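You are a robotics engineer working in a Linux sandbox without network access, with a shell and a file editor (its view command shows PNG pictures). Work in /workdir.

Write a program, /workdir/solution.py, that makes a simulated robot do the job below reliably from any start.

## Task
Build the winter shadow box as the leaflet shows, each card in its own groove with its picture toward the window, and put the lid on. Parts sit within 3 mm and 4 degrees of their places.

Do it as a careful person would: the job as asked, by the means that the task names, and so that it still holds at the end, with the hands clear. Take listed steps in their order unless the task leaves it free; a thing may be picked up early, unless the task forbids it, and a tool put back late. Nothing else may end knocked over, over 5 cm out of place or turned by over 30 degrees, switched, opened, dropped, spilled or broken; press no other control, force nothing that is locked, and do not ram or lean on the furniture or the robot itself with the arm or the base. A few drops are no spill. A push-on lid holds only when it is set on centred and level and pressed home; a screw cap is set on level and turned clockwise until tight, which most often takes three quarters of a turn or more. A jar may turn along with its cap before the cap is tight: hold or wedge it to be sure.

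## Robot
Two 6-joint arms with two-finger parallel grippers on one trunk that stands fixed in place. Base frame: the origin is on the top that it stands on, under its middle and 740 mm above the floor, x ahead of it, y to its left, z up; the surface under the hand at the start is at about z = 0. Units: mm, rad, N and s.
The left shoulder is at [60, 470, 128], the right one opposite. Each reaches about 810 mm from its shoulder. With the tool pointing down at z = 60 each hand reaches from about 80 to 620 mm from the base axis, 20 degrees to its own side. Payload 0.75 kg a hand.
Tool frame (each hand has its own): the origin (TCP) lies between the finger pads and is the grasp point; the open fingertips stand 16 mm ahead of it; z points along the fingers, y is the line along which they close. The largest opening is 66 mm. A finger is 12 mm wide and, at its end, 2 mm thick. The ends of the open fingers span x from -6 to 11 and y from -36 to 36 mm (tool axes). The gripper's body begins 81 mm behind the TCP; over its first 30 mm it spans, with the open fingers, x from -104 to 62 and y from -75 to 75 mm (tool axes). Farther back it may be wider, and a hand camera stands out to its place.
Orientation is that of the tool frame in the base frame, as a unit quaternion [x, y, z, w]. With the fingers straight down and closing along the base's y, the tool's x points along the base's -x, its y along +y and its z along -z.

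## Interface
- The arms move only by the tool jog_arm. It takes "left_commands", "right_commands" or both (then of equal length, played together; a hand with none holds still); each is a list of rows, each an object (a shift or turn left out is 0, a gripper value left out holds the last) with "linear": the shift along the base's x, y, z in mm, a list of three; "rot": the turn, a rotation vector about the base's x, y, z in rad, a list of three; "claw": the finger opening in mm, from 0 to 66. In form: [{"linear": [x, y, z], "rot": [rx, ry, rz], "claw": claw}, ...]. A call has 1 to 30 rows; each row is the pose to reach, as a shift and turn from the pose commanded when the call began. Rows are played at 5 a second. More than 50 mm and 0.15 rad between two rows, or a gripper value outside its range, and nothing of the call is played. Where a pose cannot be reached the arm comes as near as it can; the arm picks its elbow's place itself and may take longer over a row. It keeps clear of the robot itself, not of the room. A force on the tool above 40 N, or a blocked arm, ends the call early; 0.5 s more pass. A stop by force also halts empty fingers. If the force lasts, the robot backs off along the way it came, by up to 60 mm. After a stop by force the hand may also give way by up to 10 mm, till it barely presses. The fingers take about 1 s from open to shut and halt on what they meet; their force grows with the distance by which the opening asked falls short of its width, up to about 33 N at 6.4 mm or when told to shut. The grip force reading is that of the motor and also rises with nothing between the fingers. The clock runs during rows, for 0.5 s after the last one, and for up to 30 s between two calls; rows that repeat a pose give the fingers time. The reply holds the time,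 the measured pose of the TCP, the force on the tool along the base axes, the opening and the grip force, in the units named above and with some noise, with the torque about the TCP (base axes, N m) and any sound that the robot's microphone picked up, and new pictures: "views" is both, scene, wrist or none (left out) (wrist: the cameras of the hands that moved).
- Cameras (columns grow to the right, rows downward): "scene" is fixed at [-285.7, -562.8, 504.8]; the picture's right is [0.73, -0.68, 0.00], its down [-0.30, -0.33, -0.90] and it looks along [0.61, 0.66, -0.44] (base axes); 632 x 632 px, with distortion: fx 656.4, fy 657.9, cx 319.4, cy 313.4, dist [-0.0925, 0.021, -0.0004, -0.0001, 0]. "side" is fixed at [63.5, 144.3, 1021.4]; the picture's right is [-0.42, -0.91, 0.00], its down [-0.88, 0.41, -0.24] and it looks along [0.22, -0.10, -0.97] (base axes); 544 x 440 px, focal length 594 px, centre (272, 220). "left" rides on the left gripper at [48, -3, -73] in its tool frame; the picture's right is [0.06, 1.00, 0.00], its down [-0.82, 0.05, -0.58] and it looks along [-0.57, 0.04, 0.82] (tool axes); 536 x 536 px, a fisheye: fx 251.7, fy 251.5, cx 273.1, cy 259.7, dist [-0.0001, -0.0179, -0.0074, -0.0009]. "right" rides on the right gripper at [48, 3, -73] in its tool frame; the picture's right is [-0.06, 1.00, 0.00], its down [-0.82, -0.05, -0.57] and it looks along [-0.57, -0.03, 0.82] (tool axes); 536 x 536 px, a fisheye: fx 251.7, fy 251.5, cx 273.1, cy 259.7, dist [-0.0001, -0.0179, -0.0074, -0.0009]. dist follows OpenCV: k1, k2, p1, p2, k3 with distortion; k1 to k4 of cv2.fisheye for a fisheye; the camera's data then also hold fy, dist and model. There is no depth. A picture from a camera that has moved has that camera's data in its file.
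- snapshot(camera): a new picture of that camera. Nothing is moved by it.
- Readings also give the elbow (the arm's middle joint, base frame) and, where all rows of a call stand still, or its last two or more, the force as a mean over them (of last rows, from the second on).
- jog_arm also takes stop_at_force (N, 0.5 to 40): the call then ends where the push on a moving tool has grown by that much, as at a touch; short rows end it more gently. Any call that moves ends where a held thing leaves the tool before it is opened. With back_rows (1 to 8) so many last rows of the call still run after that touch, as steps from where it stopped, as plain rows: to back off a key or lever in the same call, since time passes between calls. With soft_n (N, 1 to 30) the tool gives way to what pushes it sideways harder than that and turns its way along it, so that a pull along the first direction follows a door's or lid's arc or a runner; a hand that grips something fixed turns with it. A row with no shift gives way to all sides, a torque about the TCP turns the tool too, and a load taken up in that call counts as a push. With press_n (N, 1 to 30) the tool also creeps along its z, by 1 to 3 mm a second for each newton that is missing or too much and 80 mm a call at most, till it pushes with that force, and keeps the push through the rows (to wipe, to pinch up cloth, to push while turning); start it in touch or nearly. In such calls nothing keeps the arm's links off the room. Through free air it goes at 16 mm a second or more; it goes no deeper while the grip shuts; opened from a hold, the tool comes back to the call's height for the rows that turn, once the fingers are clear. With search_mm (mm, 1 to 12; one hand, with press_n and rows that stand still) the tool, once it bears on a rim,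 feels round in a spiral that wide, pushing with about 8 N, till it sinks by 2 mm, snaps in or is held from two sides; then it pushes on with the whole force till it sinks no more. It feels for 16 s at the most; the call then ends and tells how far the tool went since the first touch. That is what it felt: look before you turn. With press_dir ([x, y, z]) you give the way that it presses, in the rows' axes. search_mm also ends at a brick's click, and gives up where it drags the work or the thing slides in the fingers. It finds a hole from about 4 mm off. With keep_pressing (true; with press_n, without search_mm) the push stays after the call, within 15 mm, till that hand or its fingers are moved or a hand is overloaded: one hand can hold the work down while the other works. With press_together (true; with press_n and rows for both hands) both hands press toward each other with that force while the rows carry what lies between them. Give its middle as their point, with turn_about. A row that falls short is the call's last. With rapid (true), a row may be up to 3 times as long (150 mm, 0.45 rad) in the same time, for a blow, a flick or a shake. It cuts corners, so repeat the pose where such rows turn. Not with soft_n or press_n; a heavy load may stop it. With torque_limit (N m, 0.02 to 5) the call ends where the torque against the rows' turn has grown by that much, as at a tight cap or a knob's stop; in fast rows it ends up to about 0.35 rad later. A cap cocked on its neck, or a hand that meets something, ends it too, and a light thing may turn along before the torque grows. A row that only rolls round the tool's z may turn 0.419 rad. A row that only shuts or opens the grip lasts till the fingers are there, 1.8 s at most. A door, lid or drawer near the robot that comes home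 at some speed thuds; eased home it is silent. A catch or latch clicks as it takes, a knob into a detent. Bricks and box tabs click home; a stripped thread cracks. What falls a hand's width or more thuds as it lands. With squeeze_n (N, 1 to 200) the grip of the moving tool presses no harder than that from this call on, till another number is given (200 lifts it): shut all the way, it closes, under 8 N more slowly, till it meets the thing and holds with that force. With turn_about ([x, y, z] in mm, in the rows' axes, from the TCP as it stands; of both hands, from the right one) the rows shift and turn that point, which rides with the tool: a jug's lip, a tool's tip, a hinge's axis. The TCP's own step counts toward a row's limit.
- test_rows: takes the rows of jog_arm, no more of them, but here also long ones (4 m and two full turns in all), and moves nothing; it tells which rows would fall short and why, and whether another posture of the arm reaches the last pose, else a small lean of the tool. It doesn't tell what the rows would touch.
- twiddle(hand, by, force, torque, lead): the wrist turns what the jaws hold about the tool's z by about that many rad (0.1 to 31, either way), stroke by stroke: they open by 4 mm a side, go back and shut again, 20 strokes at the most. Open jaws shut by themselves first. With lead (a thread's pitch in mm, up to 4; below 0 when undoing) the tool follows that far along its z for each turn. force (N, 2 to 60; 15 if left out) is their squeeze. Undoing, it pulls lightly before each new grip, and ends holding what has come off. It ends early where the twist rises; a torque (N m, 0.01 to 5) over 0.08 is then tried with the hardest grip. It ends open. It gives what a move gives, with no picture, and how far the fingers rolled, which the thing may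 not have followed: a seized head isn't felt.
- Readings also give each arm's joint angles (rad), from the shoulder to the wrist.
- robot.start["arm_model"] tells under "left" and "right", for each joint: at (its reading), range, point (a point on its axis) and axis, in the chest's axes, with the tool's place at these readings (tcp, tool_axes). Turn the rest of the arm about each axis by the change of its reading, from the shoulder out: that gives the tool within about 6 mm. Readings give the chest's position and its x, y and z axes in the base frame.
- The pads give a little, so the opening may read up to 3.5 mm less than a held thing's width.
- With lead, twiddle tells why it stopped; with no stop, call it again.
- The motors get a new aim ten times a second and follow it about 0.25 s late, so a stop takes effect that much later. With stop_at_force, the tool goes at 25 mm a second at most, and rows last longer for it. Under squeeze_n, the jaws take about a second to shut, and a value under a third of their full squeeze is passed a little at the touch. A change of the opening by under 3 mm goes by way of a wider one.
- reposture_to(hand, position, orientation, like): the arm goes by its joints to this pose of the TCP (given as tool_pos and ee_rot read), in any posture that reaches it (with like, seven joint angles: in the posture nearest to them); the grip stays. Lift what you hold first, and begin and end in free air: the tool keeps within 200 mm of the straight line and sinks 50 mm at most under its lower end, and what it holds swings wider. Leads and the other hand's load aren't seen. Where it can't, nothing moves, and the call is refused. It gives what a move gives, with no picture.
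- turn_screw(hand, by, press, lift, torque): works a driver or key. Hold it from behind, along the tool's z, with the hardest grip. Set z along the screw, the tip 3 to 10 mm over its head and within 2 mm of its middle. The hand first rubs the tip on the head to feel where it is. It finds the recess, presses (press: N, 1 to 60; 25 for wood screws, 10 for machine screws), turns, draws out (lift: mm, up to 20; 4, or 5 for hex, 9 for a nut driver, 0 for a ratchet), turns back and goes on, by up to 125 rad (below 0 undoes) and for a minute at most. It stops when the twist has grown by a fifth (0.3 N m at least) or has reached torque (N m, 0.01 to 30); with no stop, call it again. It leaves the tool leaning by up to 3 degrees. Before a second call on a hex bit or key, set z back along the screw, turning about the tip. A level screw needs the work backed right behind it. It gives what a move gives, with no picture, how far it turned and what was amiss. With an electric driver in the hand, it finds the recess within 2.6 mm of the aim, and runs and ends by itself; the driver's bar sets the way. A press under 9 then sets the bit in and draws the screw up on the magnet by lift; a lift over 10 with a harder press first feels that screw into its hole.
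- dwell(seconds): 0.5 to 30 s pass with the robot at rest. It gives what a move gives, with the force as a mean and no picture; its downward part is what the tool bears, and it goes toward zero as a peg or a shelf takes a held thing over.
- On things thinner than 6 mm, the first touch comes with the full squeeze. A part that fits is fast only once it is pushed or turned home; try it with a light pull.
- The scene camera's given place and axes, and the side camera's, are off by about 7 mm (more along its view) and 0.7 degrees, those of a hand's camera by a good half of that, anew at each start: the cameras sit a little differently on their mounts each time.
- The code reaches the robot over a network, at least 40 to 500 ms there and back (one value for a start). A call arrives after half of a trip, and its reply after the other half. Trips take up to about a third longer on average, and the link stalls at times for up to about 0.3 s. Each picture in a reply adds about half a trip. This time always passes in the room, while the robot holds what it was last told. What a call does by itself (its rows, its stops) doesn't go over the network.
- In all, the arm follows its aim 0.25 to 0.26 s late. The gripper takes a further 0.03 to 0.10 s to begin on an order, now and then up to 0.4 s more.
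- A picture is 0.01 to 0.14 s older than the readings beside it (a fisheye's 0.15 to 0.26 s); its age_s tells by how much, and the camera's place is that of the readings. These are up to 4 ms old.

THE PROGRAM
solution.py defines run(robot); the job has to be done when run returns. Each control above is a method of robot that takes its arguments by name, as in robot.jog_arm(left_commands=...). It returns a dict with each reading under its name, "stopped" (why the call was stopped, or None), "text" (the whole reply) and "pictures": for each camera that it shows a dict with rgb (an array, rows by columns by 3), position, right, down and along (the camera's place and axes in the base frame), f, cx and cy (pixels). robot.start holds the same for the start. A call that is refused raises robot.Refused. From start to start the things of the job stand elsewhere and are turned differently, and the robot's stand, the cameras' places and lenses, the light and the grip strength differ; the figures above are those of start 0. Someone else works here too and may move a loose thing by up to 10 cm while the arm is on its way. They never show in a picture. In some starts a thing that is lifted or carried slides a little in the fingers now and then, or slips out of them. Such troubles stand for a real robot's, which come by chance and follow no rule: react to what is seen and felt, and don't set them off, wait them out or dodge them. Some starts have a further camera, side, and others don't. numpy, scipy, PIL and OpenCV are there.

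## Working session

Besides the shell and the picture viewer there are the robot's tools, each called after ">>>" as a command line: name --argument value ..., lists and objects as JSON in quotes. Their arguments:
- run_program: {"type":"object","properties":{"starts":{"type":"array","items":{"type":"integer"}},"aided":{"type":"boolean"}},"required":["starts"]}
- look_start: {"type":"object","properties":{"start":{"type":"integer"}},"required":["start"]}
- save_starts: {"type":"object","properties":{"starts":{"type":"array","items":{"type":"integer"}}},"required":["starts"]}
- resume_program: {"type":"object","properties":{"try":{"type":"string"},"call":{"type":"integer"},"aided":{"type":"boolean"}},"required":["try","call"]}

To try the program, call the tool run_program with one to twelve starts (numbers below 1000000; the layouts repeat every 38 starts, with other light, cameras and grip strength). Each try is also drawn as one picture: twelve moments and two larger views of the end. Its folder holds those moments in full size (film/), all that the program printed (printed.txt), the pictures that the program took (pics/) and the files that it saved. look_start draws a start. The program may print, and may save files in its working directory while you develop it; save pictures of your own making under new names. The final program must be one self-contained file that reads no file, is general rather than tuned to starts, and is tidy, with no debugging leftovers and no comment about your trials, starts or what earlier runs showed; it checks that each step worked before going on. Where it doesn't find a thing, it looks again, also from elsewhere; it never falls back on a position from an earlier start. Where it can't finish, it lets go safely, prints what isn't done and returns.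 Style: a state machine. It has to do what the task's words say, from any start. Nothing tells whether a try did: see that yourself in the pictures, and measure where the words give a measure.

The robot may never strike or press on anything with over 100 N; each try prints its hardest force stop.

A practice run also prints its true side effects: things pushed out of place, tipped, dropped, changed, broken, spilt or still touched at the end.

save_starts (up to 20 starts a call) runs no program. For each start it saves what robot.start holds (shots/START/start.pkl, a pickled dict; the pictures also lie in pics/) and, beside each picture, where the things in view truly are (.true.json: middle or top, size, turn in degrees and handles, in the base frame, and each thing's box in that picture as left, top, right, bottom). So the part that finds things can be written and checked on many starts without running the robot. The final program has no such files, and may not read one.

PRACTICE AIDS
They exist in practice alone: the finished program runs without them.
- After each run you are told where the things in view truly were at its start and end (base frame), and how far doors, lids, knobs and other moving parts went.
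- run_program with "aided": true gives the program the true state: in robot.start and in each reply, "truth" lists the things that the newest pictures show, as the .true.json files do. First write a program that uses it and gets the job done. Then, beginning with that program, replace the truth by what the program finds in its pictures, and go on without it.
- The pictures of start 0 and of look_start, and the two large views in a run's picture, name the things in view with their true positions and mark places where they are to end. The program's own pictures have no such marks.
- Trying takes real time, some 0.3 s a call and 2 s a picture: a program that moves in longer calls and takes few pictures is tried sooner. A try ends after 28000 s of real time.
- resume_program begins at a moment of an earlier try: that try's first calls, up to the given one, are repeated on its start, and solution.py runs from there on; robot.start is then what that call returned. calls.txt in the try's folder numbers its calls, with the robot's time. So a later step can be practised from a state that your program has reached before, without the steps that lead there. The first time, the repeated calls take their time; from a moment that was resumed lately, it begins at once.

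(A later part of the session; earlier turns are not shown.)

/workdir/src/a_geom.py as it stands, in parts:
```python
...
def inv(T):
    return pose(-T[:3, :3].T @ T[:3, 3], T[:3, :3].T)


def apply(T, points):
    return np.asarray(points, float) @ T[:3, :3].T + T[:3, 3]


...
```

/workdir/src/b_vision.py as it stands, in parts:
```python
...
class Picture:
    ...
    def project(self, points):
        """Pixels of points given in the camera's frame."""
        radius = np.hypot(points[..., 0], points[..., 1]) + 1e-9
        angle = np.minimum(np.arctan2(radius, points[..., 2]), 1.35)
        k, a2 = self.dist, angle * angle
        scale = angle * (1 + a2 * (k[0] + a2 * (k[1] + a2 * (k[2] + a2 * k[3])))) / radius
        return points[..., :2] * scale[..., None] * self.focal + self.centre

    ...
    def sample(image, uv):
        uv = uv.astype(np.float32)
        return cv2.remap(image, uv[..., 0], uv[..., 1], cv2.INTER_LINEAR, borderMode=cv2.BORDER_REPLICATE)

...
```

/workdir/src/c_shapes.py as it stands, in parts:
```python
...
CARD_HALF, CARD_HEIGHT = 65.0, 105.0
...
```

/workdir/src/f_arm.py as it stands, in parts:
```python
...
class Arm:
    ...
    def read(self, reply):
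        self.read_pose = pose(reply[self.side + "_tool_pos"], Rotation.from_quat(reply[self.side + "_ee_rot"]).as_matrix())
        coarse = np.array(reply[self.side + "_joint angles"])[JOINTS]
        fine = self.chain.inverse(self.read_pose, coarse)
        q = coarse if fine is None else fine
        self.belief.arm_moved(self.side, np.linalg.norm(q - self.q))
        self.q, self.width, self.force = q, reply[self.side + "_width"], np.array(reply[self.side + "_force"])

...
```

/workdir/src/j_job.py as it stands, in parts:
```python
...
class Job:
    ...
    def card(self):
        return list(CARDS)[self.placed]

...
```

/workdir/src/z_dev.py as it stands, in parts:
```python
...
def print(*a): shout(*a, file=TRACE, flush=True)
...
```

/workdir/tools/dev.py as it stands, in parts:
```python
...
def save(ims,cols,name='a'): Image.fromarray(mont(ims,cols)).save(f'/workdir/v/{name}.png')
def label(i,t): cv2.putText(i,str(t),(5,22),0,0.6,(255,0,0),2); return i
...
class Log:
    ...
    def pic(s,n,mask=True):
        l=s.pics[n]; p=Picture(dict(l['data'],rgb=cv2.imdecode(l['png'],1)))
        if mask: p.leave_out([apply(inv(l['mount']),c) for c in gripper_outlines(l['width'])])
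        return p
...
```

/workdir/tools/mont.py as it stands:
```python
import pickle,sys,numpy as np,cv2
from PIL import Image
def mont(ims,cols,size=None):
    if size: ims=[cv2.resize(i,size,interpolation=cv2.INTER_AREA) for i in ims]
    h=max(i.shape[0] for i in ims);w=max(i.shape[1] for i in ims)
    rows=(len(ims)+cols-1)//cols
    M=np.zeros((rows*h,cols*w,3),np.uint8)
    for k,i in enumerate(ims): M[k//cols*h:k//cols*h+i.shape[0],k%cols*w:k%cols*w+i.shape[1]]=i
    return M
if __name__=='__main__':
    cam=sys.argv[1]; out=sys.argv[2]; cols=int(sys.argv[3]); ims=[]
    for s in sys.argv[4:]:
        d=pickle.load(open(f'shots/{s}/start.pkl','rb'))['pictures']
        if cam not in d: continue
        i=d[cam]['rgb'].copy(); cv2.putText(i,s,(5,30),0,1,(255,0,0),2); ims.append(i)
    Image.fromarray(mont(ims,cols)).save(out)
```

```bash
cd /workdir && cat src/z_dev.py tools/dev.py tools/lv.py tools/fc.py tools/fct.py tools/sl.py tools/p1.py tools/build.py
```

```text
# ---- development only
import pickle, time, traceback
np.set_printoptions(suppress=True, precision=2, linewidth=200)
LOG = []
shout = print
TRACE = open('trace.txt', 'w')
def print(*a): shout(*a, file=TRACE, flush=True)
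def dev_shape(sh): return dict(points=sh.points, along=sh.along, bright=sh.bright, tags=sh.tags, index=sh.index, modes=sh.modes, boxes=sh.boxes, mode_spread=sh.mode_spread, facing=sh.facing)
ARMS = {}
_init = Arm.__init__
def init(self, robot, side, belief): _init(self, robot, side, belief); ARMS[side] = self
Arm.__init__ = init
_snap = Arm.snapshot
def snap(self):
    reply = self.robot.jog_arm(**{self.side + "_commands": [{"linear": [0, 0, 0]}]}, views="wrist"); self.read(reply)
    d = reply["pictures"][self.side]; pic = Picture(d); pic.n = len([l for l in LOG if l['kind'] == 'pic'])
    LOG.append(dict(kind='pic', n=pic.n, side=self.side, t=reply['t'], q=self.q.copy(), width=self.width, mount=self.mount, tool=self.tool(),
                    data={k: v for k, v in d.items() if k != 'rgb'}, png=cv2.imencode('.png', pic.rgb)[1], truth=reply.get('truth'),
                    load=None if self.load is None else self.load.pose, tools={k: (a.tool(), a.width) for k, a in ARMS.items()}))
    return pic
Arm.snapshot = snap
_best = best_fit
def best_fit(pic, shape, start, modes, information, blockers=()):
    f = _best(pic, shape, start, modes, information, blockers); pic.last = (shape, start, modes, information, blockers); return f
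_learn = Belief.learn
def learn(self, arm, thing, fit):
    T = self.expect(arm, thing)[0]; before = thing.pose; sur = self.surprise(arm, thing, fit)
    _learn(self, arm, thing, fit)
    n = len([l for l in LOG if l['kind'] == 'pic']) - 1
    top = pose((0, 0, thing.size[2]))
    print(f'  pic{n} {arm.side[0]} {thing.name} {fit.score:.2f} miss', to_six(inv(T @ top) @ fit.pose @ top) * [1, 1, 1, 57, 57, 57], f'sur {sur:.0f} at', thing.pose[:3, 3].round(1), round(yaw_of(thing.pose) / DEG, 1), fit.modes.round(1) if len(fit.modes) else '')
    LOG.append(dict(kind='fit', n=n, name=thing.name, fit=tuple(fit), expected=T, shape=dev_shape(thing.shape), pose=thing.pose))
Belief.learn = learn
_play = Arm.play
def play(self, aims, claw=None, **o):
    q0 = self.q.copy()
    try: _play(self, aims, claw, **o)
    finally: LOG.append(dict(kind='move', side=self.side, q0=q0, q=self.q.copy(), aim=np.array(aims[-1]), rows=len(aims), width=self.width, tool=self.tool(), command=self.command, read=self.read_pose))
Arm.play = play
def run(robot):
    t0 = time.process_time()
    try: (experiment if 'experiment' in globals() else job_run)(robot)
    except Exception: print(traceback.format_exc()); shout(traceback.format_exc()[-160:])
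    pickle.dump(LOG, open('log.pkl', 'wb'))
    T = open('trace.txt').read()
    shout('cards', T.count('== check_card'), 'aims', T.count('== aim_card'), 'HO', T.count('== hand_over'), 'setbacks', [l[9:70] for l in T.splitlines() if l.startswith('setback')])
    shout('cpu', round(time.process_time() - t0), 'pics', sum(l['kind'] == 'pic' for l in LOG), 'moves', sum(l['kind'] == 'move' for l in LOG))
import sys,pickle,glob,json,time
import numpy as np
from PIL import Image
np.set_printoptions(suppress=True,precision=2,linewidth=220)
for f in sorted(glob.glob('/workdir/src/[a-y]_*.py')): exec(compile(open(f).read(),f,'exec'))
from mont import mont
def overlay(pic,items,sc=2,img=None,mask=None):
    if img is None: img=cv2.resize(pic.rgb,None,fx=sc,fy=sc,interpolation=cv2.INTER_CUBIC)
    for shape,T,modes,*c in items:
        v=sight(pic,shape,T,np.zeros(len(shape.mode_spread)) if modes is None else modes)
        for u in (v.uv+.5)*sc-.5: cv2.circle(img,tuple(np.round(u*16).astype(int)),10 if sc>1 else 4,c[0] if c else (0,255,0),-1,cv2.LINE_AA,4)
    return img
def save(ims,cols,name='a'): Image.fromarray(mont(ims,cols)).save(f'/workdir/v/{name}.png')
def label(i,t): cv2.putText(i,str(t),(5,22),0,0.6,(255,0,0),2); return i
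def shot(s): return pickle.load(open(f'/workdir/shots/{s}/start.pkl','rb'))
def layout(s):
    th={}
    for f in glob.glob(f'/workdir/shots/{s}/pics/*.true.json'):
        for t in json.load(open(f))['things']: th[t['name']]=t
    return th
def tpose(t): return standing(*t['centre'][:2],t['yaw']*DEG)
def sup(f): return ' '.join(f'{k}:{a:.0f}/{b:.0f}' for k,(a,b) in sorted(f.support.items()))
class Log:
    def __init__(s,d):
        s.L=pickle.load(open(glob.glob(f'/workdir/runs/{d}/log.pkl')[0],'rb')); s.pics={l['n']:l for l in s.L if l['kind']=='pic'}
    def pic(s,n,mask=True):
        l=s.pics[n]; p=Picture(dict(l['data'],rgb=cv2.imdecode(l['png'],1)))
        if mask: p.leave_out([apply(inv(l['mount']),c) for c in gripper_outlines(l['width'])])
        return p
    def fits(s,n): return [l for l in s.L if l['kind']=='fit' and l['n']==n]
def mkshape(d):
    sh=Shape.__new__(Shape); sh.facing=0*d['points']; sh.__dict__.update(d); return sh
"""lv.py cols scale crop run:n,n,n ...   (crop x0,y0,x1,y1 or -; n- = no overlay)"""
from dev import *
cols,sc=int(sys.argv[1]),float(sys.argv[2]); crop=[0,0,536,536] if sys.argv[3]=='-' else list(map(int,sys.argv[3].split(',')))
ims=[]
for a in sys.argv[4:]:
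    d,ns=a.split(':'); g=Log(d)
    for n in ns.split(','):
        raw=n.endswith('-'); n=int(n.rstrip('-')); p=g.pic(n); F=[] if raw else g.fits(n)
        im=overlay(p,[(mkshape(f['shape']),f['fit'][0],f['fit'][1],(0,255,0) if i%2==0 else (255,0,255)) for i,f in enumerate(F)],sc=sc)
        c=[int(v*sc) for v in crop]
        ims.append(label(np.ascontiguousarray(im[c[1]:c[3],c[0]:c[2]]),f'{d[4:]} {n} '+' '.join('%.2f'%f['fit'][2] for f in F)))
save(ims,cols)
def far_corner(pic, mount, held, end):
    """For each of CORNER_SHIFTS, how well the picture shows the top edge of a held card ending there."""
    eye = mount[:3, 3]
    near, far = apply(held, [(end * CARD_HALF, 0, CARD_HEIGHT), (-end * CARD_HALF, 0, CARD_HEIGHT)])
    pixel = 1 / pic.focal[0]
    def bearing(point): return np.arctan2(eye[0] - point[..., 0], point[..., 2] - eye[2])
    line = np.linspace(near, far + 1.5 * (far - near), 200)
    angles = bearing(far) + pixel * CORNER_SHIFTS
    points = np.column_stack([np.interp(angles, bearing(line), line[:, k]) for k in range(3)])
    reach = np.linalg.norm(points - eye, axis=1)[:, None]
    uv = np.array([pic.project(apply(inv(mount), points + s * (1 + 2.2 * pixel * reach) * Y)) for s in (0, -1, 1)])
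    middle, left, right = pic.sample(pic.log, uv)
    def size(colour): return np.sqrt(0.35 * colour.mean(-1) ** 2 + 3 * colour.var(-1))
    behind, bleed = (left + right) / 2, 2 * ndtr(-1 / (1.15 * pixel * reach))
    free = pic.inside(pic.free, uv[0])
    weight = (free * np.exp(-np.arange(len(angles)) / 10))[:, None] + 1e-9
    colour = ((middle - bleed * behind) / (1 - bleed) * weight).sum(0) / weight.sum()
    unlike = size(middle - (1 - bleed) * colour - bleed * behind)
    contrast = np.minimum(size(middle - behind), np.maximum(size(middle - left), size(middle - right)))
    return np.cumsum(np.clip((np.minimum(contrast, 0.16) - unlike) / 0.05, -1, 1) * free), uv
CORNER_SHIFTS=np.arange(-40,26)
from dev import *
exec(open('fc.py').read())
ims=[]
for d in sys.argv[1:]:
    d,ns=d.split(':'); g=Log(d); lo,hi=map(int,ns.split('-'))
    for n in range(lo,hi+1):
        l=g.pics.get(n)
        if l is None or l.get('load') is None: continue
        p=g.pic(n); H=l['load']; e=np.sign(H[0,0]); s,uv=far_corner(p,l['mount'],H,e); b=s.argmax()
        pl=CORNER_SHIFTS[s>s.max()-3]
        print(n,CORNER_SHIFTS[b],'%.0f'%s.max(),(pl.min(),pl.max()),end=' | ')
        c=np.round(uv[0,40]).astype(int); im=cv2.resize(p.rgb[c[1]-50:c[1]+35,c[0]-18:c[0]+18],None,fx=3,fy=3,interpolation=cv2.INTER_CUBIC)
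        y=int((uv[0,b,1]-c[1]+50.5)*3); cv2.line(im,(0,y),(25,y),(0,255,0),1); cv2.line(im,(85,151),(108,151),(255,0,255),1)
        ims.append(label(im,n))
save(ims,14)
from dev import *
g=Log(sys.argv[1]); names=list(CARDS)
for n,l in g.pics.items():
    if l.get('load') is None or not l['truth'] or n>int(sys.argv[2]): continue
    F=[f for f in g.fits(n) if f['name']=='case']
    tr={t['name']:t for t in l['truth']}
    if not F or 'shadow box case' not in tr: continue
    c=max((t for k,t in tr.items() if k.endswith('card')),key=lambda t:t['centre'][2])
    W=tpose(tr['shadow box case']); E=inv(F[0]['pose'])@l['tool']@l['load']
    print(n,c['name'],'true',apply(inv(W),c['centre']).round(1),c['tilt'],c['foot_top_z'],'believed',apply(E,(0,0,52.5)).round(1),round(np.degrees(np.arccos(E[2,2])),1))
from dev import *
class Rb: pass
def mkroom(s):
    rb=Rb(); rb.start=shot(s); room=Room(rb); th=layout(s)
    room.case.pose=tpose(th['shadow box case']); room.lid.pose=tpose(th['shadow box lid'])
    for r,(a,b) in zip(room.racks,(('mountain','foil'),('snowman','forest'))):
        A,B=tpose(th[a+' card']),tpose(th[b+' card']); r.pose=between(A,B,.5)
    return room,th
if __name__=='__main__':
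  for s in map(int,sys.argv[1:]) if sys.argv[1:] else range(38):
    room,th=mkroom(s); out=[]; t=time.time()
    for k,n in enumerate(CARDS):
        P=Planner(room); slot=raised(tpose(th[n+' card']),8); seat=room.case.pose@pose((0,GROOVES[k],FLOOR))
        try:
            ch=P.chain([h for h in P.holds(TOP_GRIPS+SIDE_GRIPS) if P.can_pick(h,slot)],seat)
            o='>'.join('%s%+d/%d'%(h.arm.side[0],h.grip.end,h.grip.tilt) for h in ch)
            if len(ch)>1: m=P.meeting(*ch[:2]); o+='@%d,%d,%d'%(*m[:2,3],yaw_of(m)/DEG)
        except Trouble: o='NONE'
        if not o.endswith('/0') or '>' in o: out.append(n[:3]+':'+o)
    for r in room.racks: r.size=(*RACK[:2],20)
    P=Planner(room); W=raised(room.case.pose,127); seats=[W,W@turn(np.pi*Z)]; arms=list(room.arms.values())
    m=P.lid_move(room.lid.pose,seats,arms); lid='%s%d'%(m[0].side[0],np.arccos(-m[1][2,2])/DEG+.5) if m else 'relay'
    if not m:
        for r in room.racks:
            for a in range(4):
                top=raised(r.pose,20)@turn(a*np.pi/2*Z)
                m1=P.lid_move(room.lid.pose,[top],arms); m2=P.lid_move(top,seats,arms)
                if m1 and m2: lid='relay %s%d %s%d'%(m1[0].side[0],np.arccos(-m1[1][2,2])/DEG+.5,m2[0].side[0],np.arccos(-m2[1][2,2])/DEG+.5)
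    print(s,' '.join(out),'| lid',lid,'%.0fs'%(time.time()-t),flush=True)
import sys,glob
s=''.join(open(f).read() for f in sorted(glob.glob('/workdir/src/[a-y]_*.py')))
if len(sys.argv)==1: s=''.join(l for l in s.splitlines(True) if not l.rstrip().endswith('#D'))
else:
    s=s.replace('\ndef run(robot):','\ndef job_run(robot):')+open('/workdir/src/z_dev.py').read()
    if sys.argv[1]!='dev': s+='\n\n'+open(sys.argv[1]).read()
compile(s,'solution.py','exec'); open('/workdir/solution.py','w').write(s); print(s.count('\n'),'lines')
```

```bash
cd /workdir && cat runs/015_start2/trace.txt | head -150; ls runs/015_start2
```

```text
== wake 0
== choose 0
== find 0
  pic2 l case 0.81 miss [-3.36  9.93  7.75 -4.23 -1.43 -0.05] sur 4 at [262.   94.7  -0.4] -86.5 
  pic3 l case 0.86 miss [ 0.86  1.34  0.51  0.04 -0.02 -0.04] sur 0 at [262.8  92.3  -0.5] -85.9 
  pic4 l rack 0.68 miss [ 1.39 -0.73 -1.56  0.36  0.69 -0.  ] sur 1 at [327.7 321.9  -0.8] -119.1 [-0.4  0.7  1.1 -3.7]
  pic5 l rack 0.76 miss [-0.53  0.22  1.    0.29 -0.71 -0.12] sur 2 at [327.9 322.4  -0.6] -119.1 [-0.3  1.1 -0.6 -3.6]
  pic8 l rack 0.70 miss [-0.38  0.95  1.24 -0.48 -0.19 -0.  ] sur 1 at [294.2 -79.   -0.2] -88.9 [3.6 2.8 0.6 0.3]
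  pic9 l rack 0.73 miss [ 0.61  0.04  0.45 -0.32 -0.43 -0.26] sur 1 at [293.5 -79.3  -0.2] -89.0 [ 2.5  2.1 -0.1 -0.8]
  pic10 r lid 0.87 miss [-0.98 -0.52  0.07  0.87 -1.65  0.01] sur 1 at [ 348.9 -251.8   -0.6] -4.8 
  pic11 r lid 0.87 miss [-1.69 -4.76 -1.14  0.06 -0.16 -0.08] sur 2 at [ 343.8 -257.5   -0.5] -6.7 
== choose 0
== find_window 0
  pic12 l case 0.82 miss [-0.3  -0.11 -0.74 -0.24 -0.02  0.06] sur 2 at [261.   93.4  -0.8] -85.8 
  pic13 l case 0.75 miss [-0.02  0.46  0.32  0.35  0.01 -0.06] sur 2 at [261.1  92.5  -0.8] -85.8 
  votes 90
== choose 0
== sort_cards 0
  pic14 l rack 0.76 miss [-0.8   1.62  0.15 -0.09 -0.23  0.01] sur 2 at [327.4 322.1  -1.1] -119.2 [-1.9 -2.2 -1.7 -5.2]
  pic15 l rack 0.90 miss [-0.73  0.07 -0.14 -0.18 -0.04 -0.03] sur 0 at [292.7 -79.8   0.4] -89.1 [3.5 0.2 0.7 0.2]
  cards [2 7 4 0 5 1 6 3] [0.05 0.07 0.02 0.08 0.01 0.01 0.01 0.03]
== choose 0
== pick_card 0
   foil [('left', 1, 0, 32, 9)]
  pic16 l rack 0.73 miss [-2.13  1.2   0.02  0.26 -0.72  0.06] sur 5 at [328.2 323.6  -1.1] -119.1 [-1.5 -2.2 -4.1 -1.9]
  pic17 l rack 0.72 miss [ 0.16  0.27  0.24 -0.12 -0.13 -0.15] sur 2 at [328.2 323.1  -1.1] -119.2 [-2.8 -2.3 -1.9 -2.6]
  width 1.2 [-0.07 -0.67 -0.   -0.18 -0.07  0.18]
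== carry_card 0
== aim_card 0
  hand [-0.5   3.   -1.45] worth 86 unmoved 86
  pic18 l case 0.68 miss [-0.55 -0.39  0.78 -0.04  0.34  0.1 ] sur 2 at [262.1  93.4  -0.9] -85.9 
  pic19 l case 0.60 miss [-0.   -0.17  0.09 -0.01  0.05  0.04] sur 0 at [262.1  93.4  -0.9] -85.9 
  aimed True [ 0.85 -0.2  -0.02 -0.07 -0.13 -0.19]
== insert_card 0
  lowered 92 [ 0.23  0.31 -0.11  0.2   0.05  0.21] [  9.5 -16.9   7.7]
  lowered 70 [ 0.13  0.11  0.11 -0.07  0.03  0.11] [  9.4 -15.6   6.1]
  lowered 40 [-0.24  0.   -0.88  0.09 -0.04  0.23] [  8.5 -14.7   4.6]
  lowered 14.0 [-0.56 -0.03  1.38 -0.03  0.16 -0.09] [ 1.3 -3.6  4.2]
== check_card 0
  pic20 l case 0.70 miss [-0.35 -0.88  0.03  0.07  0.08 -0.06] sur 2 at [261.5  93.4  -0.8] -86.0 
== choose 1
== pick_card 1
   sky [('left', -1, 10, 25, 9)]
  pic21 l rack 0.77 miss [ 0.28  0.96  0.01 -0.4  -0.07 -0.04] sur 1 at [293.  -80.3   0.3] -89.1 [5.2 2.3 0.2 0.1]
  pic22 l rack 0.71 miss [-0.08  0.75  0.07 -0.28 -0.05  0.03] sur 1 at [293.1 -80.2   0.4] -89.1 [3.1 2.3 0.3 0.3]
  width 1.2 [ 0.18  0.4  -0.8   0.06  0.16 -0.15]
== carry_card 1
== aim_card 1
  hand [ 0.5 -5.  -0.7] worth 111 unmoved 86
  pic23 l case 0.78 miss [ 0.25  0.07 -0.12 -0.09 -0.11  0.1 ] sur 1 at [261.7  93.4  -0.8] -85.9 
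  pic24 l case 0.75 miss [ 0.11  0.18  0.08 -0.06 -0.05  0.06] sur 1 at [261.7  93.3  -0.9] -86.0 
  aimed True [ 0.77 -0.09 -0.32 -0.12 -0.19 -0.19]
== insert_card 1
  lowered 92 [ 0.88 -0.51  2.07 -0.27 -0.23  0.14] [-5.9  8.2 -6. ]
  lowered 70 [ 0.26 -0.11 -0.08  0.15 -0.09  0.07] [ 0.7 -0.3  5.9]
  lowered 40 [-0.08 -0.92 -0.3  -0.12  0.15 -0.04] [ 1.2 -2.3  5.7]
  lowered 5 [-0.49 -0.65 -0.31  0.02  0.08  0.15] [ 2.8 -1.  11.9]
== check_card 1
  pic25 l case 0.69 miss [ 0.46  0.86  0.29 -0.06  0.06 -0.45] sur 7 at [262.3  93.5  -0.9] -86.0 
== choose 2
== pick_card 2
   mountain [('left', 1, 0, 32, 9)]
  pic26 l rack 0.81 miss [-0.8  -1.33 -0.4  -0.38 -0.28 -0.19] sur 8 at [328.  322.5  -1.2] -119.4 [ 0.4 -5.1  0.5  0. ]
  pic27 l rack 0.81 miss [-0.09 -0.23  0.01 -0.02 -0.01 -0.17] sur 2 at [327.9 322.4  -1.2] -119.4 [ 0.5 -5.1 -2.   0. ]
  width 1.2 [0.22 0.47 1.81 0.09 0.05 0.11]
== carry_card 2
== aim_card 2
  hand [ 0.    1.   -0.25] worth 97 unmoved 98
  pic28 l case 0.74 miss [ 0.32  0.45  0.02  0.11  0.04 -0.44] sur 4 at [262.   93.3  -0.8] -86.1 
  pic29 l case 0.71 miss [ 0.09  0.09 -0.07  0.   -0.02 -0.09] sur 0 at [262.1  93.3  -0.8] -86.1 
  aimed True [-0.65  0.   -0.29  0.1   0.2   0.02]
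== insert_card 2
  lowered 92 [ 0.28  0.54  0.38  0.01 -0.01  0.08] [  9.  -16.    7.2]
  lowered 70 [-0.08  0.51 -0.57 -0.03 -0.11  0.04] [  8.5 -15.5   5. ]
  lowered 40 [-0.92 -0.28 -0.71 -0.18  0.03  0.05] [  7.9 -14.1   4.1]
  lowered 5 [-0.48  0.4   0.02  0.03  0.06 -0.01] [ 1.8 -3.   4. ]
== check_card 2
  pic30 l case 0.71 miss [ 0.26  0.06 -0.06  0.03 -0.05 -0.27] sur 2 at [262.1  93.3  -0.8] -86.1 
== choose 3
== pick_card 3
   forest [('right', 1, 20, 20, 9)]
  pic31 r rack 0.61 miss [  7.69 -17.68  -1.67   0.31   0.71  -0.06] sur 9 at [279.5 -85.4  -0.3] -90.5 [2.9 0.  4.2 7.6]
  pic32 r rack 0.64 miss [-0.83 -0.73  0.4   0.39 -0.49  0.  ] sur 7 at [277.8 -86.3   0. ] -90.7 [3.5 0.  3.  2.2]
  width 1.2 [ 0.19  0.97  0.42  0.18 -0.17  0.02]
== carry_card 3
== aim_card 3
  hand [ 0.   -7.   -0.15] worth 116 unmoved 107
  pic33 r case 0.78 miss [-0.22 -2.45 -1.51  0.4  -0.19 -0.29] sur 7 at [250.4  87.   -0.9] -87.9 
  pic34 r case 0.77 miss [ 0.04 -0.03  0.18  0.14 -0.18 -0.04] sur 2 at [250.3  86.9  -0.9] -88.0 
  aimed True [ 0.51  0.26 -0.29 -0.79 -0.14 -0.07]
== insert_card 3
  lowered 92 [ 1.99 -0.03 -2.31 -0.08 -0.55 -0.14] [ -6.7 -15.6  -8.4]
  lowered 70 [ 1.48 -0.81 -3.2  -0.6  -0.46 -0.29] [ 8.5 20.2  6. ]
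  lowered 40 [ 0.96 -0.93 -4.91 -0.24 -0.45 -0.09] [0.7 0.7 7.1]
  lowered 5 [ 0.79 -1.21 -2.12 -0.02 -0.16 -0.18] [2.3 0.6 5.5]
== check_card 3
  pic35 r case 0.65 miss [ 1.68  0.29 -0.93  0.22 -0.32  0.03] sur 6 at [252.   87.4  -0.9] -87.7 
== choose 4
== pick_card 4
   village [('left', 1, 0, 32, 9)]
  pic36 l rack 0.76 miss [-0.04 -2.1   0.13  0.04 -0.19 -0.24] sur 7 at [324.1 315.5  -1.4] -121.0 [ 0.  -4.4  0.8  0. ]
  pic37 l rack 0.81 miss [-0.29 -0.56  0.91 -0.18 -0.02 -0.03] sur 7 at [324.  315.6  -1.2] -121.0 [ 0.  -4.2  0.6  0. ]
  width 1.2 [ 0.38  0.2   0.28  0.17 -0.01 -0.3 ]
== carry_card 4
== aim_card 4
  hand [1.  3.  1.7] worth 94 unmoved 79
  pic38 l case 0.80 miss [ 0.76  0.26 -0.36  0.04  0.02 -0.01] sur 1 at [251.8  87.1  -0.9] -87.7 
  pic39 l case 0.79 miss [ 0.55  0.31 -0.03  0.04  0.    0.01] sur 2 at [251.9  87.   -0.9] -87.7 
  aimed True [ 0.14 -0.13  0.36  0.25  0.08  0.06]
== insert_card 4
  lowered 92 [-0.32 -0.6  -1.78  0.08  0.12  0.1 ] [  7.5 -15.5   6.1]
  lowered 70 [-1.15  0.21 -2.59 -0.02  0.44  0.07] [  7.  -15.3   6.1]
  lowered 40 [-1.33 -1.11 -3.73 -0.12  0.18  0.03] [  6.5 -13.4   4.4]
  lowered 5 [-1.33 -0.32  0.13  0.14 -0.2   0.06] [ 0.8 -2.4  5.3]
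== check_card 4
  pic40 l case 0.72 miss [ 1.16 -0.12  0.14 -0.02 -0.04  0.08] sur 3 at [251.6  86.8  -0.9] -87.7 
== choose 5
== pick_card 5
   snowman [('left', -1, 0, 32, 9)]
  pic41 l rack 0.81 miss [ 0.02 -0.69 -0.04 -0.1   0.12 -0.01] sur 1 at [277.9 -87.    0.9] -90.7 [3.6 0.  3.  0. ]
  pic42 l rack 0.86 miss [-0.5  -0.52  0.05  0.01 -0.03  0.01] sur 1 at [277.8 -86.9   0.9] -90.7 [3.6 0.  1.1 0. ]
  width 1.2 [-0.08  0.95 -1.7  -0.11  0.26 -0.05]
== carry_card 5
== aim_card 5
  hand [0.  0.  0.1] worth 101 unmoved 101
  pic43 l case 0.76 miss [ 1.06  0.45  0.21  0.41 -0.01  0.1 ] sur 5 at [251.5  86.8  -0.8] -87.7 
  pic44 l case 0.73 miss [ 0.11 -0.28 -0.13  0.14  0.14 -0.09] sur 2 at [251.5  86.8  -0.8] -87.7 
  aimed True [-0.03 -0.11  1.3  -0.06 -0.25  0.08]
== insert_card 5
  lowered 92 [-0.17 -0.18  0.59 -0.12 -0.22  0.28] [-5.5  9.2 -6.2]
  lowered 70 [-0.65  0.46  1.1  -0.07  0.11  0.11] [ 2.1 -2.7  5.8]
  lowered 40 [-0.5   0.15 -0.69 -0.09  0.14  0.15] [ 1.9 -1.7  4.7]
  lowered 5 [-0.05 -0.12  1.18 -0.23 -0.31  0.29] [-0.2 -0.2  2.4]
== check_card 5
  pic45 l case 0.63 miss [0.51 0.23 0.16 0.1  0.04 0.02] sur 1 at [251.4  86.6  -0.8] -87.7 
== choose 6
== pick_card 6
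   tree [('right', 1, 10, 25, 9)]
  pic46 r rack 0.79 miss [ 1.08 -0.08 -1.23  0.23  0.44  0.02] sur 5 at [278.  -86.7   0.7] -90.6 [0.  0.  3.5 0. ]
  pic47 r rack 0.75 miss [ 0.54  0.23 -0.31  0.06  0.36 -0.12] sur 3 at [278.1 -86.7   0.6] -90.6 [0.  0.  3.5 0. ]
  width 1.2 [-1.14  0.67  2.96  0.24  0.24 -0.15]
== carry_card 6
== aim_card 6
  hand [ 0.    0.   -0.25] worth 118 unmoved 118
  pic48 r case 0.75 miss [-0.05 -0.67 -0.49  0.07 -0.18 -0.12] sur 2 at [251.6  86.7  -1. ] -87.7 
  pic49 r case 0.69 miss [-0.14 -0.12 -0.33  0.06 -0.1  -0.04] sur 1 at [251.6  86.7  -1. ] -87.7 
  aimed True [-0.39 -0.04  0.58  0.2   0.13 -0.05]
== insert_card 6
  lowered 92 [ 0.96 -1.1  -2.02 -0.02 -0.32  0.24] [ -6.5 -22.8  -8. ]
  lowered 70 [-0.32  0.51  0.44  0.14  0.1  -0.07] [ 7.1 22.8  7.6]
calls.txt
film
film.png
log.pkl
pics
printed.txt
solution.py
trace.txt
```

View /workdir/start0/pics/000_scene.png

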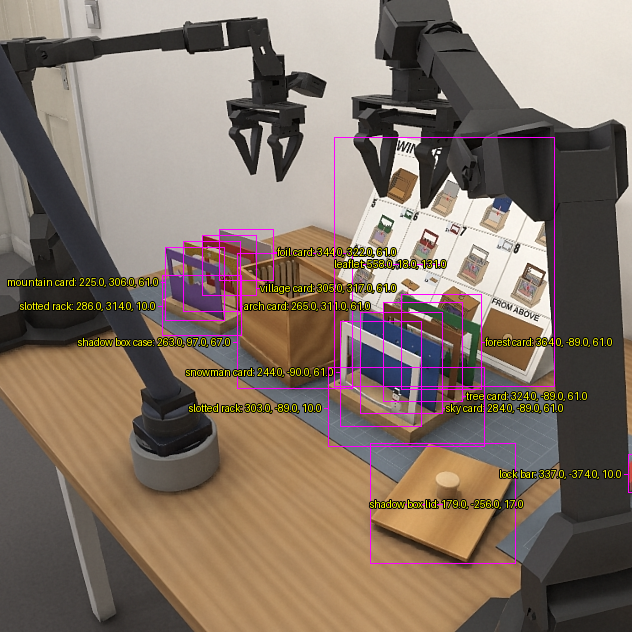

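```bash
cd /workdir && cp -r src src_old2 && cat > tools/fc.py <<'EOF'
CORNER_SHIFTS = np.arange(-45, 30)


def far_corner(pic, card, end):
    """Follows a card's top edge, seen edge-on, away from the camera to where it ends.

    card is the expected pose in the camera's frame. Gives the least and the most pixels by which
    the end may lie beyond the expected corner, or None where the edge does not show.
    """
    def size(colour):
        return np.sqrt(0.35 * colour.mean(-1) ** 2 + 3 * colour.var(-1))

    near, far = apply(card, [(end * CARD_HALF, 0, CARD_HEIGHT), (-end * CARD_HALF, 0, CARD_HEIGHT)])
    line = np.linspace(near, far + 1.5 * (far - near), 201)
    run = np.r_[0, np.cumsum(np.linalg.norm(np.diff(pic.project(line), axis=0), axis=1))]
    points = np.column_stack([np.interp(run[80] + CORNER_SHIFTS, run, column) for column in line.T])
    pixel = np.linalg.norm(points, axis=1)[:, None] / pic.focal[0]
    uv = np.array([pic.project(points + side * (1 + 2.2 * pixel) * card[:3, 1]) for side in (0, -1, 1)])
    middle, left, right = pic.sample(pic.log, uv)
    behind, bleed = (left + right) / 2, 2 * ndtr(-1 / (1.15 * pixel))
    own = (middle - bleed * behind) / (1 - bleed)
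    contrast = np.minimum(size(middle - behind), np.maximum(size(middle - left), size(middle - right)))
    colour, totals = np.median(own[:8], 0), [0.0]
    for k in range(len(own)):
        vote = np.clip((min(contrast[k], 0.16) - size(own[k] - colour) * (1 - bleed[k, 0])) / 0.05, -1, 1)
        colour += 0.15 * max(vote, 0) * (own[k] - colour)
        totals.append(totals[-1] + vote)
        if max(totals) > 8 and totals[-1] < max(totals) - 3:
            break
    ends = CORNER_SHIFTS[0] - 1 + np.nonzero(np.array(totals) > max(totals) - 1.5)[0]
    DBG.append((uv, totals))
    return (ends.min(), ends.max()) if max(totals) > 8 else None
DBG=[]
EOF
cat > tools/fct.py <<'EOF'
from dev import *
if 'far_corner' not in globals(): exec(open('fc.py').read())
ims=[]
for d in sys.argv[1:]:
    d,ns=d.split(':'); g=Log(d); lo,hi=map(int,ns.split('-'))
    for n in range(lo,hi+1):
        l=g.pics.get(n)
        if l is None or l.get('load') is None: continue
        p=g.pic(n); H=l['load']; e=np.sign(H[0,0]); C=inv(l['mount'])@H; r=far_corner(p,C,e)
        print(n,None if r is None else '%d..%d'%r,end=' | ')
        c=p.project(apply(C,(-e*65,0,105))); c=np.round(c).astype(int); im=cv2.resize(p.rgb[c[1]-35:c[1]+50,c[0]-18:c[0]+18],None,fx=3,fy=3,interpolation=cv2.INTER_CUBIC)
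        for v in r or (): y=int((35-v)*3); cv2.line(im,(0,y),(25,y),(0,255,0),1)
        cv2.line(im,(85,106),(108,106),(255,0,255),1)
        ims.append(label(im,n))
save(ims,14)
EOF
cd tools && python3 fct.py 015_start2:16-60 014_start2:0-60 013_start1:0-60; sed -n 150,200p ../runs/015_start2/trace.txt | cut -c1-150
```

```text
18 -3..0 | 19 -3..0 | 23 -2..1 | 24 -9..-6 | 28 -2..0 | 29 -2..0 | 33 -11..-8 | 34 -11..-8 | 38 -10..-8 | 39 -2..0 | 43 -2..1 | 44 -2..0 | 48 -2..1 | 49 -1..1 | 53 -5..-3 | 54 -1..1 | 55 13..15 | 56 12..15 | 57 11..14 | 58 15..18 | 59 10..15 | 60 -3..-1 | 15 None | 16 None | 17 None | 21 None |   lowered 70 [-0.32  0.51  0.44  0.14  0.1  -0.07] [ 7.1 22.8  7.6]
  lowered 40 [-0.77  0.61  1.55  0.23  0.17 -0.21] [ 7.2 21.   5.8]
  lowered 5 [-1.02  0.09  1.71 -0.09  0.2  -0.15] [2.6 6.1 5.2]
== check_card 6
  pic50 r case 0.68 miss [-0.21  0.39 -1.68  0.24 -0.21 -0.46] sur 13 at [251.4  86.4  -1.1] -87.8 
== choose 7
== pick_card 7
   arch [('left', 1, 0, 32, 9)]
  pic51 l rack 0.81 miss [ 0.66 -1.69 -0.61 -0.02  0.22 -0.11] sur 6 at [323.4 315.5  -1.6] -121.1 [ 0. -5.  0.  0.]
  pic52 l rack 0.79 miss [ 0.11 -0.2  -0.38  0.01  0.12 -0.03] sur 1 at [323.4 315.5  -1.6] -121.1 [ 0.  -5.3  0.   0. ]
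  width 1.3 [-0.23 -0.03  0.91  0.03  0.17 -0.01]
== carry_card 7
== aim_card 7
  hand [-1.   -5.    5.05] worth 83 unmoved 68
  pic53 l case 0.80 miss [-0.22 -0.09  0.1   0.04 -0.05 -0.44] sur 4 at [251.4  86.4  -1. ] -87.9 
  pic54 l case 0.79 miss [-0.06 -0.1  -0.3   0.08  0.01 -0.16] sur 1 at [251.4  86.5  -1. ] -87.9 
  aimed True [ 0.06 -0.15 -0.15  0.02  0.21  0.1 ]
== insert_card 7
  lowered 92 [ 0.01  0.68 -5.05 -0.1   0.59  0.02] [  5.9 -17.9  10.2]
== aim_card 7
  hand [ 3.5 -3.  -0.2] worth 76 unmoved 31
  pic56 l case 0.80 miss [-0.38 -0.32 -0.15  0.07  0.11 -0.32] sur 3 at [251.4  86.6  -1. ] -87.9 
  pic57 l case 0.80 miss [-0.21  0.32 -0.02  0.15 -0.04 -0.24] sur 3 at [251.4  86.7  -1. ] -88.0 
  aimed True [-0.13 -0.28  1.19  0.13 -0.2  -0.02]
== insert_card 7
  lowered 92 [-3.03  0.06 -7.56 -0.27  1.15  0.23] [  5.4 -17.1  11.9]
== aim_card 7
  hand [ 4.5 -8.  -5.4] worth 85 unmoved 61
  pic59 l case 0.80 miss [-0.15 -0.29 -0.19  0.12 -0.01 -0.29] sur 2 at [251.4  86.7  -1. ] -88.0 
  pic60 l case 0.80 miss [ 0.3  -0.21 -0.23 -0.   -0.11 -0.16] sur 1 at [251.4  86.7  -1. ] -88.0 
  aimed True [-0.69  0.06 -1.1  -0.01  0.28  0.04]
== insert_card 7
  lowered 92 [-1.47  0.2  -7.07 -0.24  0.68  0.05] [  6.  -15.1  10.5]
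== aim_card 7
  hand [ 3.   -8.   -5.15] worth 108 unmoved 44
  pic62 l case 0.79 miss [-0.08  0.05 -0.35 -0.   -0.03 -0.26] sur 2 at [251.4  86.7  -1. ] -88.1 
  pic63 l case 0.88 miss [ 0.01 -0.25 -0.1  -0.01  0.01 -0.1 ] sur 0 at [251.4  86.7  -1. ] -88.1 
  aimed True [-0.67 -0.19 -1.05 -0.17  0.15 -0.19]
== insert_card 7
  lowered 92 [-1.75  0.2  -3.64 -0.05  0.67  0.24] [  5.9 -14.5   9.2]
  lowered 70 [-10.7   -0.58  -7.8   -0.59   2.11  -0.  ] [  4.7 -17.7  21.1]
setback: stopped in row 8 (left hand): the force on the tool passed its limit at 40 N (the readings are from after the stop); the commanded pose is no
== recover 7
== choose 7
== carry_card 7
== aim_card 7
  hand [-0.5 -4.   9.4] worth 50 unmoved 35
  pic64 l case 0.82 miss [-3.06 -4.88 -0.14  0.   -0.03 -4.  ] sur 1 at [246.4  89.6  -1.1] -92.1 
  pic65 l case 0.79 miss [ 0.21  0.43 -0.06  0.06  0.04 -0.07] sur 0 at [246.8  89.4  -1.1] -92.1 
  aimed True [ 0.1  -0.28 -1.26 -0.26  0.24 -0.13]
== insert_card 7
```

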